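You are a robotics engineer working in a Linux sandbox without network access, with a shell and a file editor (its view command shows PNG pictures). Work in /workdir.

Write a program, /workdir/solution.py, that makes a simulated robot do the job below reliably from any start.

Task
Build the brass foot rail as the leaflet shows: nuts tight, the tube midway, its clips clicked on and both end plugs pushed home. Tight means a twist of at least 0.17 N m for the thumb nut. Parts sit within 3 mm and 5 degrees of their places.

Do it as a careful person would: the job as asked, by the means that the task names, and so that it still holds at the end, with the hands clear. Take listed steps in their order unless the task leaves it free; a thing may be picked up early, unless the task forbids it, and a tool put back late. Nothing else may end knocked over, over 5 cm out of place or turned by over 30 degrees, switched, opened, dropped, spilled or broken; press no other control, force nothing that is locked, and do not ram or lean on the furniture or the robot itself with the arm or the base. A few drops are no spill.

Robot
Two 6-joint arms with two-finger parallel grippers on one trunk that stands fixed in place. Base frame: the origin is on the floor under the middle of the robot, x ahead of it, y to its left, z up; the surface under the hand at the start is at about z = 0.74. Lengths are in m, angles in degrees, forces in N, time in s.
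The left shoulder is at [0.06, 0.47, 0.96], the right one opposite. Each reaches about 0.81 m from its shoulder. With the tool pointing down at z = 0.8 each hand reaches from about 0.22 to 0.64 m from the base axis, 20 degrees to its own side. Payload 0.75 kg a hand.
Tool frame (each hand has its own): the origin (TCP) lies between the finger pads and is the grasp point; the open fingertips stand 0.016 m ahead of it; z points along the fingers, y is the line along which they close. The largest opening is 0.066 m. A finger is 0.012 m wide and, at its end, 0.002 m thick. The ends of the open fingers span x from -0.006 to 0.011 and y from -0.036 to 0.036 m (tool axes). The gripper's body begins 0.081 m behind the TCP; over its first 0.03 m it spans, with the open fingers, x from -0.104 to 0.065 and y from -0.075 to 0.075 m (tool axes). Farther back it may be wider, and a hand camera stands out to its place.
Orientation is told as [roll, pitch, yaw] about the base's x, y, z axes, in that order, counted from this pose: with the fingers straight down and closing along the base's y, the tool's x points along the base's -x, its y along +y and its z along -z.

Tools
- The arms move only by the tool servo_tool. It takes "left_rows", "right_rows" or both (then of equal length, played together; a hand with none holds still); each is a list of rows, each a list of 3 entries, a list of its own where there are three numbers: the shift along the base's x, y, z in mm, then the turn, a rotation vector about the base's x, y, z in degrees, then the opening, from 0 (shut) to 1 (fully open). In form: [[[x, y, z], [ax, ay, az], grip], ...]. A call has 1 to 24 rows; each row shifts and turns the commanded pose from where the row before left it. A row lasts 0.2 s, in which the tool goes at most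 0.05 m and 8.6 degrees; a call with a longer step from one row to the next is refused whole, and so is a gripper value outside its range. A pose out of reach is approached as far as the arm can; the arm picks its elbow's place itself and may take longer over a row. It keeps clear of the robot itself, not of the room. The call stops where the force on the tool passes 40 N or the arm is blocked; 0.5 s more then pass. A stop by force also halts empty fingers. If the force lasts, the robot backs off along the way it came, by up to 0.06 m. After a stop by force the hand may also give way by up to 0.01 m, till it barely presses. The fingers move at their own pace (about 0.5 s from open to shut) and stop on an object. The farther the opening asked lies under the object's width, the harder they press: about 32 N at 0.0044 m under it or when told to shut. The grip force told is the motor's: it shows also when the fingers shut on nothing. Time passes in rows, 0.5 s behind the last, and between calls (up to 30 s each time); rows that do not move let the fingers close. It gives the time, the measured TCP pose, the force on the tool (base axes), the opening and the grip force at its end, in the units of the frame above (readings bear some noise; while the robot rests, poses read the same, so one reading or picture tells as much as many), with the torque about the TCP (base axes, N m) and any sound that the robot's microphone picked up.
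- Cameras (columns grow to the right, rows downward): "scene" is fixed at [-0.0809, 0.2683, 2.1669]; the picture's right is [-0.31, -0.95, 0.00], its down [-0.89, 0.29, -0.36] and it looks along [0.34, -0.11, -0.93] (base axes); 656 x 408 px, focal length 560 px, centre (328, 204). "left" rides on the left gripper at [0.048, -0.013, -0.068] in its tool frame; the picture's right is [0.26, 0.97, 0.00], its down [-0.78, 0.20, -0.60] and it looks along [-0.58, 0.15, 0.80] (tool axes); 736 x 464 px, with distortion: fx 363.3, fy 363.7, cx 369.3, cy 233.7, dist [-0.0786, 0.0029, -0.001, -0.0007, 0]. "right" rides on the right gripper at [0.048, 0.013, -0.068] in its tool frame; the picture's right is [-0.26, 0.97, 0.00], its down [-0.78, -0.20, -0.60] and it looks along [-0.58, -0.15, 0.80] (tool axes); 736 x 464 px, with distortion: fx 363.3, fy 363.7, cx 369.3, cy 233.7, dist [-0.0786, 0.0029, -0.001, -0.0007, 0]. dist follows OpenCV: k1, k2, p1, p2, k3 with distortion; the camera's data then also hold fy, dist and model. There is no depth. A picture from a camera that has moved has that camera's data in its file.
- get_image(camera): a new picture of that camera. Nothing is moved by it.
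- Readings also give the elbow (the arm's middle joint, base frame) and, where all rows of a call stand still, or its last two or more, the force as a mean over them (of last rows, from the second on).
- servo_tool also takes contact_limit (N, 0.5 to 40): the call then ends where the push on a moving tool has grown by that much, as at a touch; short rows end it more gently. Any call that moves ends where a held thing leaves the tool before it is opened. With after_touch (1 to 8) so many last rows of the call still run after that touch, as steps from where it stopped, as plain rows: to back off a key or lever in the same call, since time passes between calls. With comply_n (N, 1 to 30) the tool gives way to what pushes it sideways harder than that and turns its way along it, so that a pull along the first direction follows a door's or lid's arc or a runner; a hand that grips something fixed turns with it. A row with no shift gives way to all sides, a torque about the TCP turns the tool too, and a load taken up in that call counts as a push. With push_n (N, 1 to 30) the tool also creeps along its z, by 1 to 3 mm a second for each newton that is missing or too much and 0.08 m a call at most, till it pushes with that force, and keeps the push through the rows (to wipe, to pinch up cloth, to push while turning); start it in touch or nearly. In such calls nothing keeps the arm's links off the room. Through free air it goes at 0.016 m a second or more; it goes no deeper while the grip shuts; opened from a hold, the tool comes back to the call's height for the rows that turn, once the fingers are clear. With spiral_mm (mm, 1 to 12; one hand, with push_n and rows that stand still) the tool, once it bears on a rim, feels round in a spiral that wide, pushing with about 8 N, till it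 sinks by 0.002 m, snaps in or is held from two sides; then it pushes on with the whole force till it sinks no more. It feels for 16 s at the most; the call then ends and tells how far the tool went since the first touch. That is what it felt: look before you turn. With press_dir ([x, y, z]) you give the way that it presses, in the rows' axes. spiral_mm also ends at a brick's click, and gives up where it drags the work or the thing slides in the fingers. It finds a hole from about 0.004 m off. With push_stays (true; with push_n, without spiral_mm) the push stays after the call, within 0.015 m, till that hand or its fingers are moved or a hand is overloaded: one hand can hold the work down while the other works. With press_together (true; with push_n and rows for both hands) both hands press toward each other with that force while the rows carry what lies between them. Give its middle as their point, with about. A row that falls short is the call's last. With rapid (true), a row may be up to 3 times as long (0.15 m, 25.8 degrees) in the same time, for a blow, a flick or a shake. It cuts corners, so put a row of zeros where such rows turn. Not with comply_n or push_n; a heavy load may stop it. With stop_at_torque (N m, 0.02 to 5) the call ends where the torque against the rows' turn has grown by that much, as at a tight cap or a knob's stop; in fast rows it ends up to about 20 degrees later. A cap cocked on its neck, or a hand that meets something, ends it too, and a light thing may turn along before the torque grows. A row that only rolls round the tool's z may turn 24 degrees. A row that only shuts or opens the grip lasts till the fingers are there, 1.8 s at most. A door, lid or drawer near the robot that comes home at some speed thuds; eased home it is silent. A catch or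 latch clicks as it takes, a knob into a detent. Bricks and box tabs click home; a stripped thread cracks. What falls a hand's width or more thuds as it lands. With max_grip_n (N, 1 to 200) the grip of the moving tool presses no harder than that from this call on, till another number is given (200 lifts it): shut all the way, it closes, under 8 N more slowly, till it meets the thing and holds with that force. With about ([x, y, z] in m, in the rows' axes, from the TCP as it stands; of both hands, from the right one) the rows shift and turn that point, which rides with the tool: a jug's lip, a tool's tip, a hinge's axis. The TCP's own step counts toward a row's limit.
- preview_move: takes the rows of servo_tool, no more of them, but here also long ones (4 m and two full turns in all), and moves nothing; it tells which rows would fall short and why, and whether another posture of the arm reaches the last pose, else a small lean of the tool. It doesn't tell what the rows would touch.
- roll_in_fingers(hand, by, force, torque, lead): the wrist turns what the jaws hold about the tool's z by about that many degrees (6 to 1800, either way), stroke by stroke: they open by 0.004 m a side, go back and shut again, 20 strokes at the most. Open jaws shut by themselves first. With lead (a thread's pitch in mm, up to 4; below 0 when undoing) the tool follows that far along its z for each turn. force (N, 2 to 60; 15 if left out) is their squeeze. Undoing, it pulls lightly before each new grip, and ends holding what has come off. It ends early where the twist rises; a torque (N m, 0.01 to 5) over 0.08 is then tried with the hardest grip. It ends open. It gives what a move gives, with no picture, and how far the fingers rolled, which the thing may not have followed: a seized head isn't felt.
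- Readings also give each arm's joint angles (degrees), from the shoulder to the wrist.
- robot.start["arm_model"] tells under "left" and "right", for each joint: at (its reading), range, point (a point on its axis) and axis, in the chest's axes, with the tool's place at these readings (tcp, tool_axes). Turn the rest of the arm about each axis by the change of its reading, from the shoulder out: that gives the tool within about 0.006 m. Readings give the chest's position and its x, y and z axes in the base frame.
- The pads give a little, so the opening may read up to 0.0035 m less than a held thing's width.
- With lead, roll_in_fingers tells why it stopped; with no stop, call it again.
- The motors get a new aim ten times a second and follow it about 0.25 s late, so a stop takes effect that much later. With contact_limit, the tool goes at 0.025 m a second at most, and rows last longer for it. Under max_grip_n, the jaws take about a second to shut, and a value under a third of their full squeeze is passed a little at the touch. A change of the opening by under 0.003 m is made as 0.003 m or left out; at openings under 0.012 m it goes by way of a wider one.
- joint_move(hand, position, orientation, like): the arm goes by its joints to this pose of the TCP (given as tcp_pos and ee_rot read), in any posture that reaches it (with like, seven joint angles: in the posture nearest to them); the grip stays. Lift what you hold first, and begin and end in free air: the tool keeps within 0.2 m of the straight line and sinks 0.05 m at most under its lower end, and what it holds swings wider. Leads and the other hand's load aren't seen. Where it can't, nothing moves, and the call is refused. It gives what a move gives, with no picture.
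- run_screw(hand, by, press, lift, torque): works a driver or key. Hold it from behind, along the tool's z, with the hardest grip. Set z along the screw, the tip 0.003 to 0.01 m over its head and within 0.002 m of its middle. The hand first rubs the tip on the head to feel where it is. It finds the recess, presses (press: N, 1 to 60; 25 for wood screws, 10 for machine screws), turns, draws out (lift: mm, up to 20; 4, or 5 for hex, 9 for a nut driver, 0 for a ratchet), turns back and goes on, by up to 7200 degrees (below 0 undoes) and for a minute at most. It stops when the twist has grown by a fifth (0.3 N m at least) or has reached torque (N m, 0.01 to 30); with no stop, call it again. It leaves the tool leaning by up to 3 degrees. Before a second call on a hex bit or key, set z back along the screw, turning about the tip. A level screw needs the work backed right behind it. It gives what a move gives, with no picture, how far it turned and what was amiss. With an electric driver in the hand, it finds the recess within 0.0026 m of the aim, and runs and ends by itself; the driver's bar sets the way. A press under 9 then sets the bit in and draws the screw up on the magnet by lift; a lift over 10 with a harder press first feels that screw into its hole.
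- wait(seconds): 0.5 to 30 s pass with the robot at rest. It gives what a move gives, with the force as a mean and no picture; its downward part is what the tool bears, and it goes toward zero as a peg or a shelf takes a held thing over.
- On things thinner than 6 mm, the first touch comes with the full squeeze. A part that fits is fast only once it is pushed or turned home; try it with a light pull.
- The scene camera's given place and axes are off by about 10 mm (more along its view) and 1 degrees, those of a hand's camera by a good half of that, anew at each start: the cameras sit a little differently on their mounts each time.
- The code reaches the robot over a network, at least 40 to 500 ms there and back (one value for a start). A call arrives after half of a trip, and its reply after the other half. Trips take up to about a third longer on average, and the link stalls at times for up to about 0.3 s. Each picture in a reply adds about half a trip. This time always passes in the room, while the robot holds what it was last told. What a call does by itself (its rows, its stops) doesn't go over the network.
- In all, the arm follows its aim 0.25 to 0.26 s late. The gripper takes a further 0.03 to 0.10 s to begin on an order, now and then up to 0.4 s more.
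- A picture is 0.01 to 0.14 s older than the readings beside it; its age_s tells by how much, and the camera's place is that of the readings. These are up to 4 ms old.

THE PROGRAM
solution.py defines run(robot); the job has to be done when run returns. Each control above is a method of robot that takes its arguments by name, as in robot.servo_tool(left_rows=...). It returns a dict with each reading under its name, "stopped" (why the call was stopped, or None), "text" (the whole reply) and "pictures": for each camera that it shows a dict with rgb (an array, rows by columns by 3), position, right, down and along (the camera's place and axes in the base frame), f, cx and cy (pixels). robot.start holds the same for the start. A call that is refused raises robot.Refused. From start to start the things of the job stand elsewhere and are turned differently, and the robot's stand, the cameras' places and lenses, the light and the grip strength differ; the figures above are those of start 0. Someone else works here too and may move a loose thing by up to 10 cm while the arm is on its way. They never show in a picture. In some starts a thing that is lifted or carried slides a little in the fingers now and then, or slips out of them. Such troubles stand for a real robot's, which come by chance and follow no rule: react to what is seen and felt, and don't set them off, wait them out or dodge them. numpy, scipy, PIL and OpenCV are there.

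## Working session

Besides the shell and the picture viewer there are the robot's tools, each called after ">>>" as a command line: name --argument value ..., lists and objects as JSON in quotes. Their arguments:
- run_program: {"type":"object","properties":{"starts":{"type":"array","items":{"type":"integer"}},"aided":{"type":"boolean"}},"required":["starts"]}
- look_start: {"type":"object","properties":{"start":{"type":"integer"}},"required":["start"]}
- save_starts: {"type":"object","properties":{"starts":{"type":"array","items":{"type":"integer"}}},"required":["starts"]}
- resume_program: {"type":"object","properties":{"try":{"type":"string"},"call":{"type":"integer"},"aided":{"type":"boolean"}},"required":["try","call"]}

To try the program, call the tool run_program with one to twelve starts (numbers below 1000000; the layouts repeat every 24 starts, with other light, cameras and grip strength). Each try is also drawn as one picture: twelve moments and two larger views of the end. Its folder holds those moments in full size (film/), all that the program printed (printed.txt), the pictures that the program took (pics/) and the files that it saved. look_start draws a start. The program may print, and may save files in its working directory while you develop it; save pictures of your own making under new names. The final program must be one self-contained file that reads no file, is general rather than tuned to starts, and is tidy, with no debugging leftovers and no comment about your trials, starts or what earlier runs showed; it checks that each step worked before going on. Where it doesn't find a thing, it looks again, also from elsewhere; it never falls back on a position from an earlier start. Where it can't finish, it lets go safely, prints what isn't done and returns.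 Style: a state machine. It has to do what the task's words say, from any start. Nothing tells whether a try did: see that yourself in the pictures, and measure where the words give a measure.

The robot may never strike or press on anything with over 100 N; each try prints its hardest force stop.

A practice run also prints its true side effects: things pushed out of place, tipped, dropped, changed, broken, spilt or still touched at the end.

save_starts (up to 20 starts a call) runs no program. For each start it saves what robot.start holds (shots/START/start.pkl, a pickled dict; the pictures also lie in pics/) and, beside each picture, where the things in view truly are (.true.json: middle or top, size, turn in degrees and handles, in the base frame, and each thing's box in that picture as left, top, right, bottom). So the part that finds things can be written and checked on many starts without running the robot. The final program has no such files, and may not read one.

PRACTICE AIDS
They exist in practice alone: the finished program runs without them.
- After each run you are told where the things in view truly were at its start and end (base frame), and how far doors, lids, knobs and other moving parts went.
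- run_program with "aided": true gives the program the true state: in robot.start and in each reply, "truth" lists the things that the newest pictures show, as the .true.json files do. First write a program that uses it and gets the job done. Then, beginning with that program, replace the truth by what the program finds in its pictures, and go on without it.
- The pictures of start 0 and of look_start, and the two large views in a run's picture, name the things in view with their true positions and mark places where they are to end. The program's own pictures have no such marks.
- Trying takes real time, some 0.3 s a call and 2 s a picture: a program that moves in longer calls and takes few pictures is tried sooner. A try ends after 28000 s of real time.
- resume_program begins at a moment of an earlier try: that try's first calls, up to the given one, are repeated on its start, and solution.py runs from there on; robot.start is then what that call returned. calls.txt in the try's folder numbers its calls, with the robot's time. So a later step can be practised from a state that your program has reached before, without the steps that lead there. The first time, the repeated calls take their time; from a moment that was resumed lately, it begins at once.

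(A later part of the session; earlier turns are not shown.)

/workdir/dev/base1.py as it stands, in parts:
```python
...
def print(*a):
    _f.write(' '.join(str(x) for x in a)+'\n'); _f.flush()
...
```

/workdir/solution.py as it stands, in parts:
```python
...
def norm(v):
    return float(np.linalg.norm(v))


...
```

View /workdir/v/a.png

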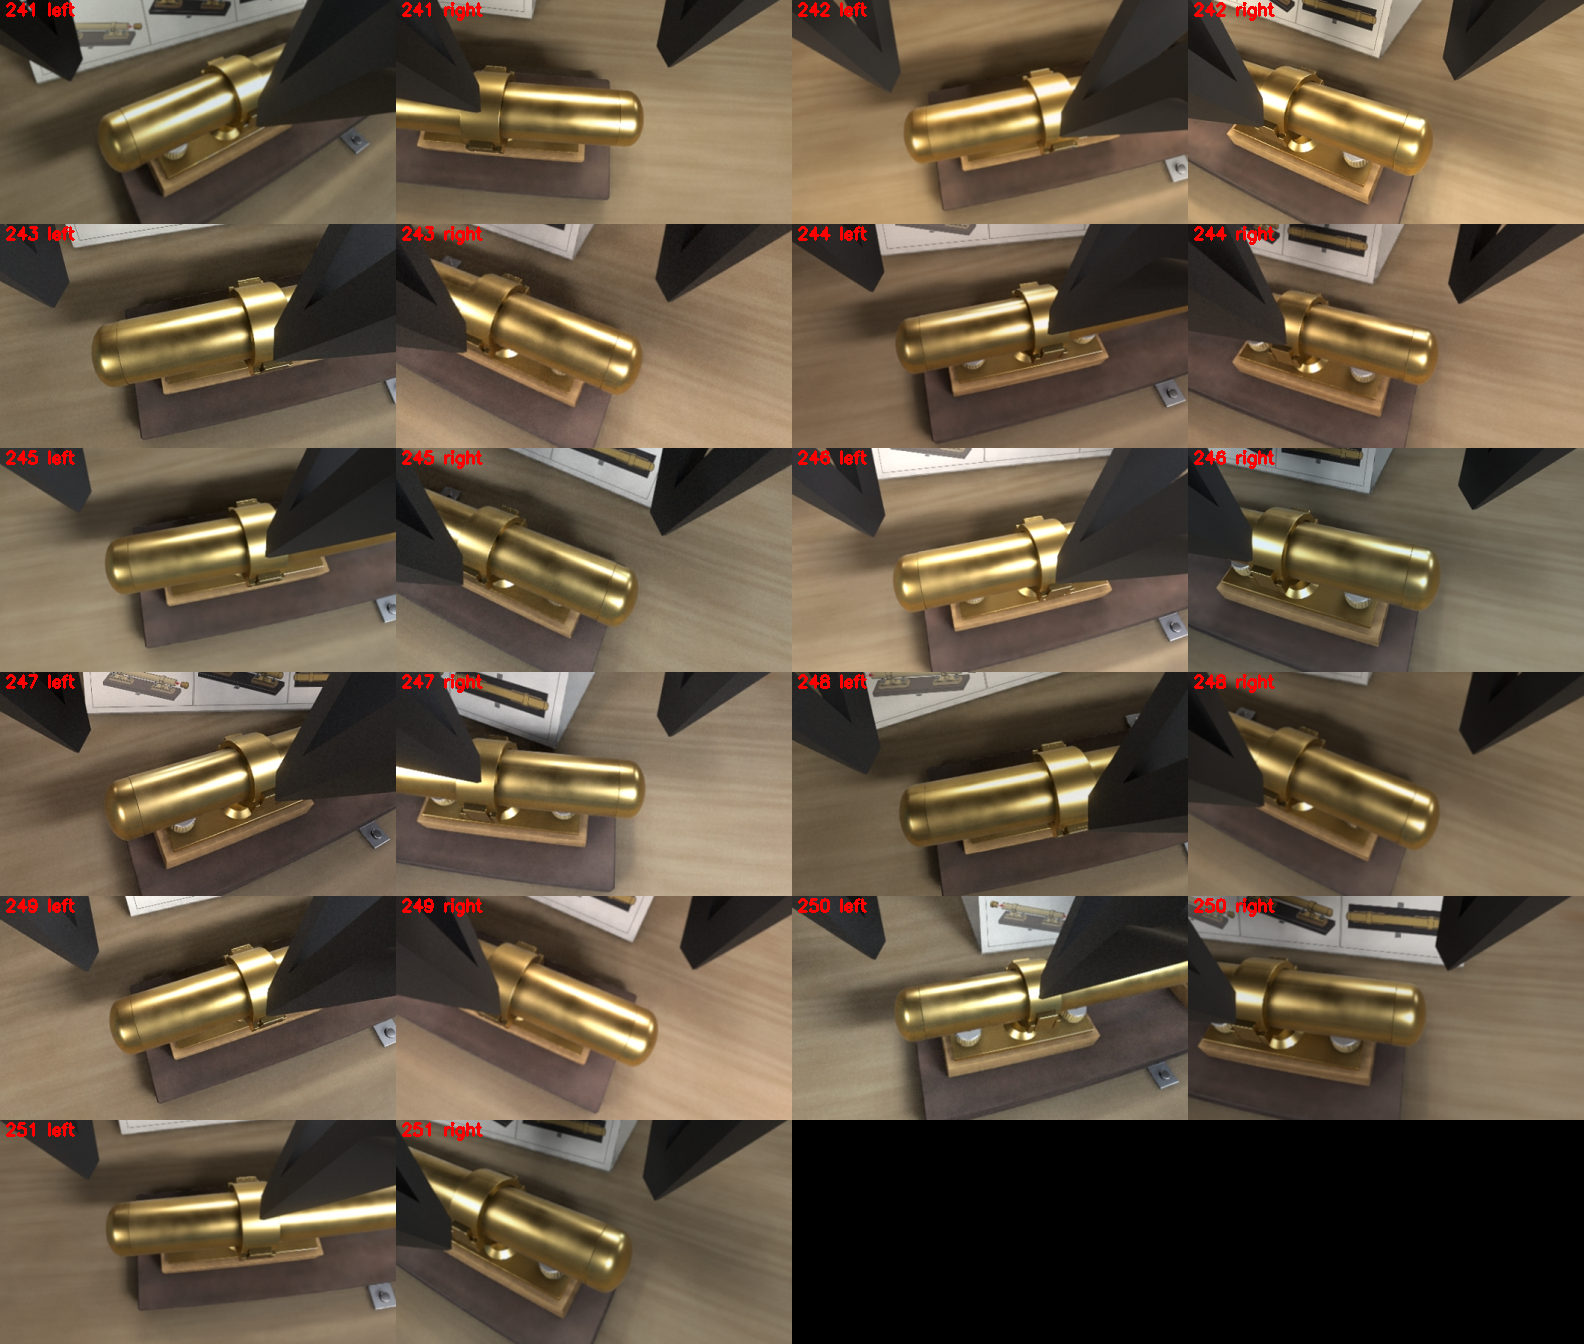

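```bash
cd /workdir && python3 - <<'E'
import glob,os,cv2,numpy as np
ims=[]
for s in range(241,252):
    d=f'runs/046_start{s}'
    P=sorted(glob.glob(d+'/pics/*.png'),key=lambda f:int(os.path.basename(f).split('_')[0]))
    C=[l.split() for l in open(d+'/calls.txt') if 'get_image' in l]; P=P[len(P)-len(C):]
    pairs=[i for i in range(len(C)-1) if int(C[i+1][0])==int(C[i][0])+1 and 'left' in P[i] and 'right' in P[i+1] and float(C[i][1])>850]
    i=next(i for i in pairs if i+2 in pairs and i+4 in pairs)+2
    for f in P[i:i+2]:
        im=cv2.resize(cv2.rotate(cv2.imread(f),cv2.ROTATE_180),(396,250),interpolation=cv2.INTER_AREA); cv2.putText(im,f'{s} {os.path.basename(f)[:-4]}',(5,15),0,.55,(0,0,255),2); ims.append(im)
while len(ims)%4: ims.append(np.zeros_like(ims[0]))
cv2.imwrite('v/a.png',np.vstack([np.hstack(ims[i:i+4]) for i in range(0,len(ims),4)]))
E
```

```text
(no output)
```

View /workdir/v/a.png

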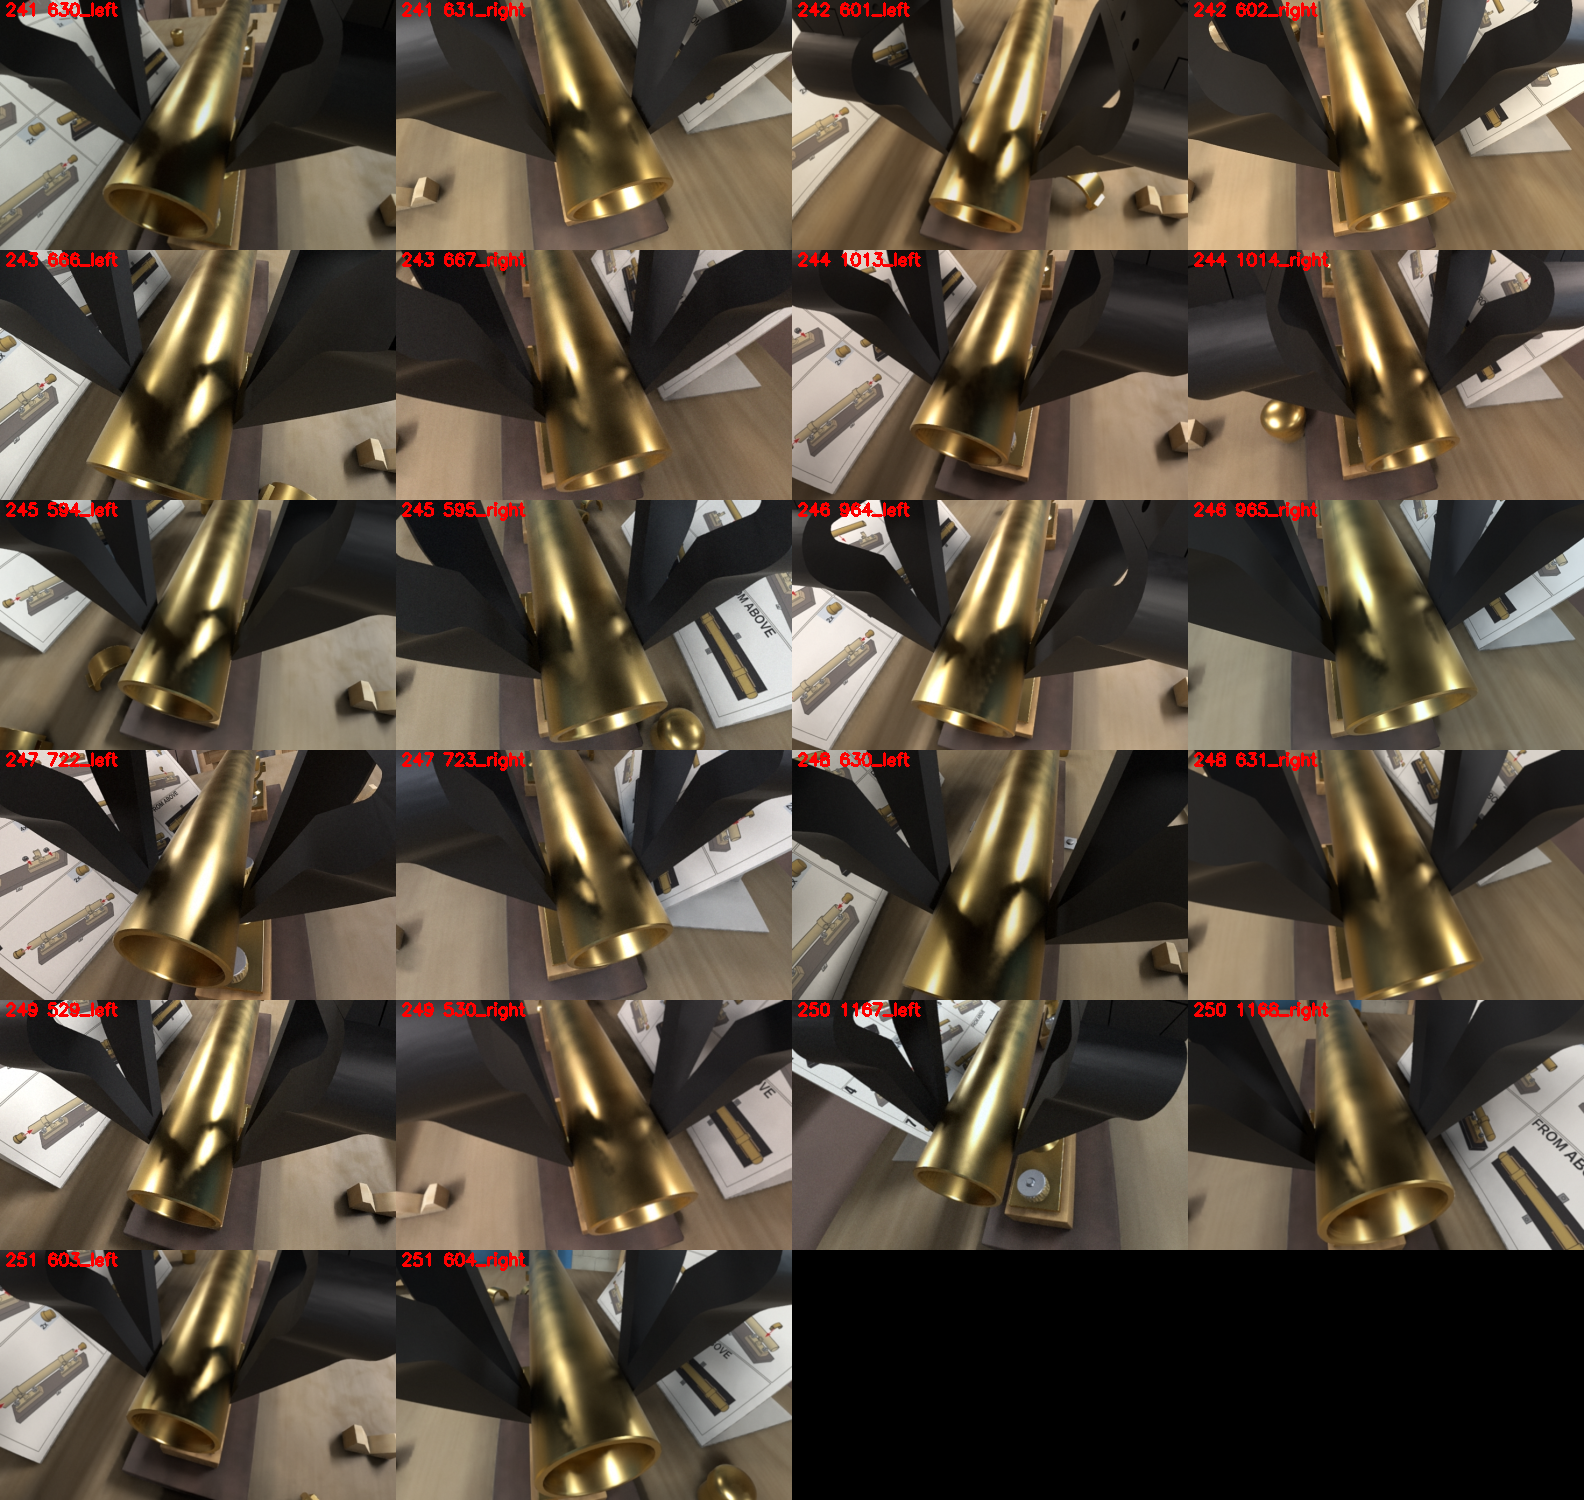

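```bash
cd /workdir && python3 - <<'E'
import glob,os,cv2,json,numpy as np
ims=[]
for s in range(241,252):
    d=f'runs/046_start{s}'
    P=sorted(glob.glob(d+'/pics/*.png'),key=lambda f:int(os.path.basename(f).split('_')[0]))
    C=[l.split() for l in open(d+'/calls.txt') if 'get_image' in l]; P=P[len(P)-len(C):]
    idx=[i for i in range(1,len(C)) if float(C[i][1])-float(C[i-1][1])>33]
    pos=lambda i: np.array(json.load(open(P[i][:-3]+'json'))['position'])
    last=[i for k,i in enumerate(idx) if k==len(idx)-1 or np.linalg.norm(pos(i)-pos(idx[k+1]))>0.02]
    print(s,len(idx),len(last))
    for i in (last+[None]*4)[:4]:
        im=np.zeros((190,190,3),np.uint8) if i is None else cv2.rotate(cv2.imread(P[i]),cv2.ROTATE_180)[264:454,273:463].copy()
        cv2.putText(im,f'{s}',(5,15),0,.55,(0,0,255),2); ims.append(im)
while len(ims)%8: ims.append(np.zeros_like(ims[0]))
cv2.imwrite('v/a.png',np.vstack([np.hstack(ims[i:i+8]) for i in range(0,len(ims),8)]))
E
cmp solution.py runs/046_start241/solution.py && echo identical
```

```text
241 9 5
242 9 5
243 10 6
244 8 4
245 12 8
246 12 8
247 8 4
248 13 9
249 11 7
250 10 6
251 12 8
identical
```

View /workdir/v/a.png

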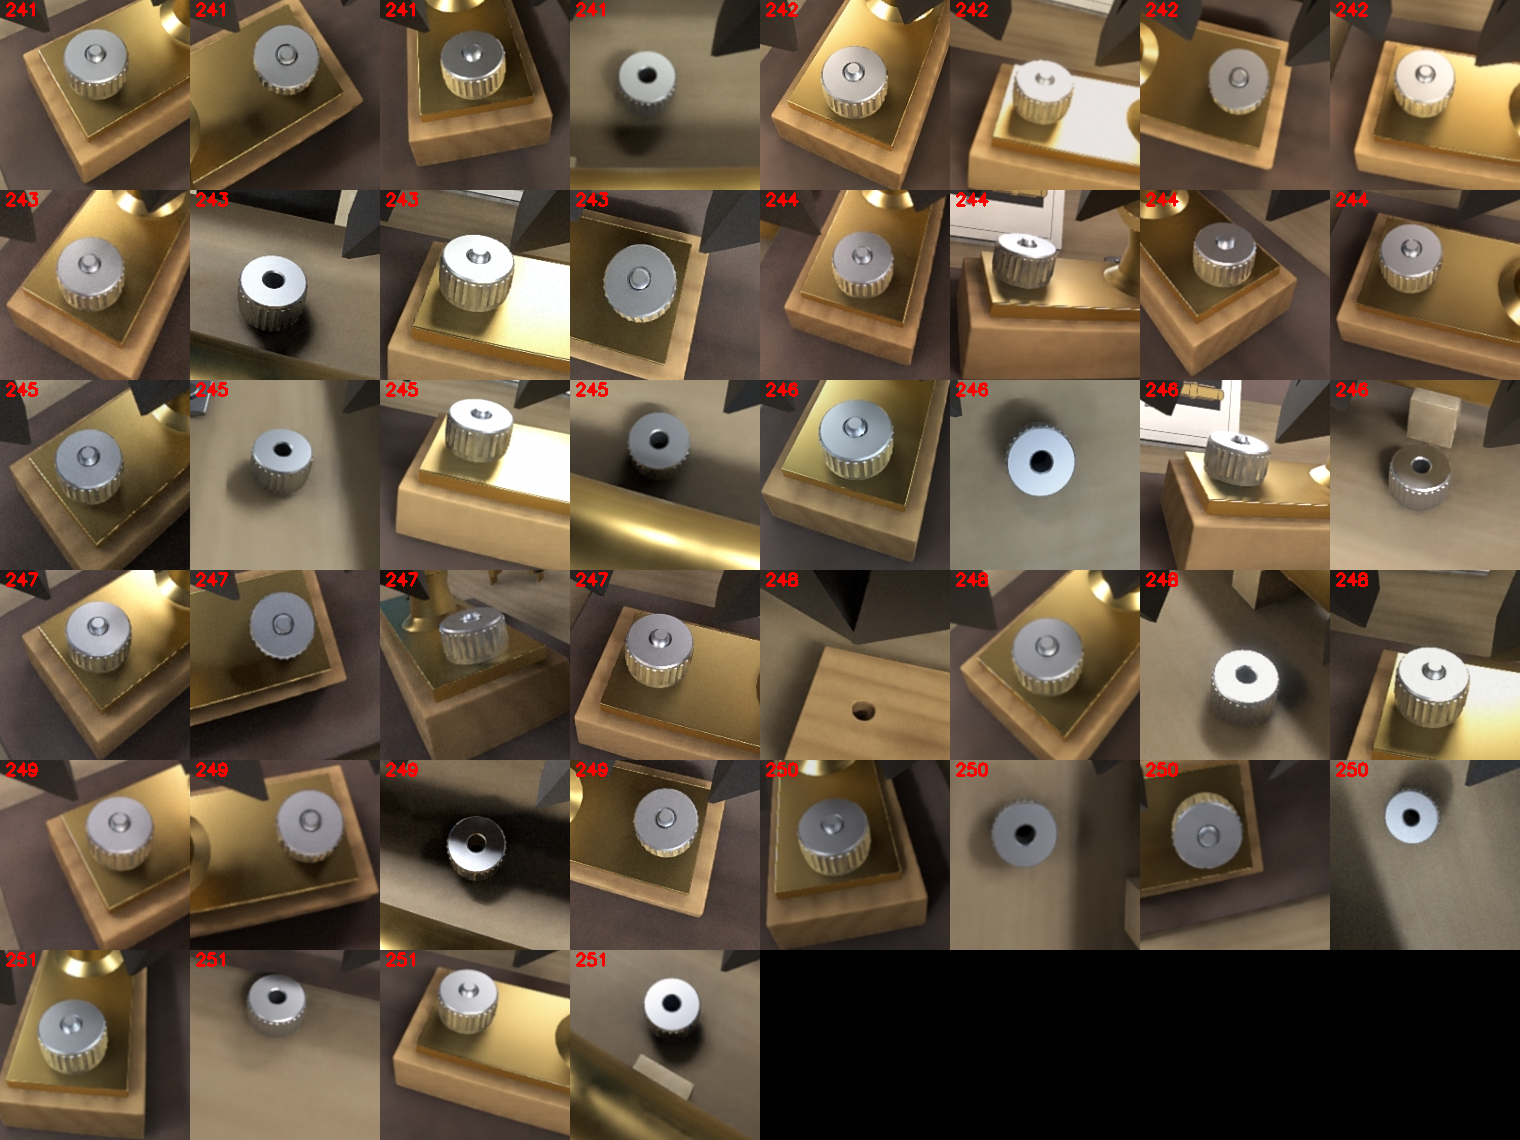

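```bash
cd /workdir && cmp solution.py dev/final_1730.py && echo "identical to the tested build" && python3 -c "import ast;t=ast.parse(open('solution.py').read());print('parses; run defined:',any(getattr(n,'name','')=='run' for n in t.body))"
```

```text
identical to the tested build
parses; run defined: True
```

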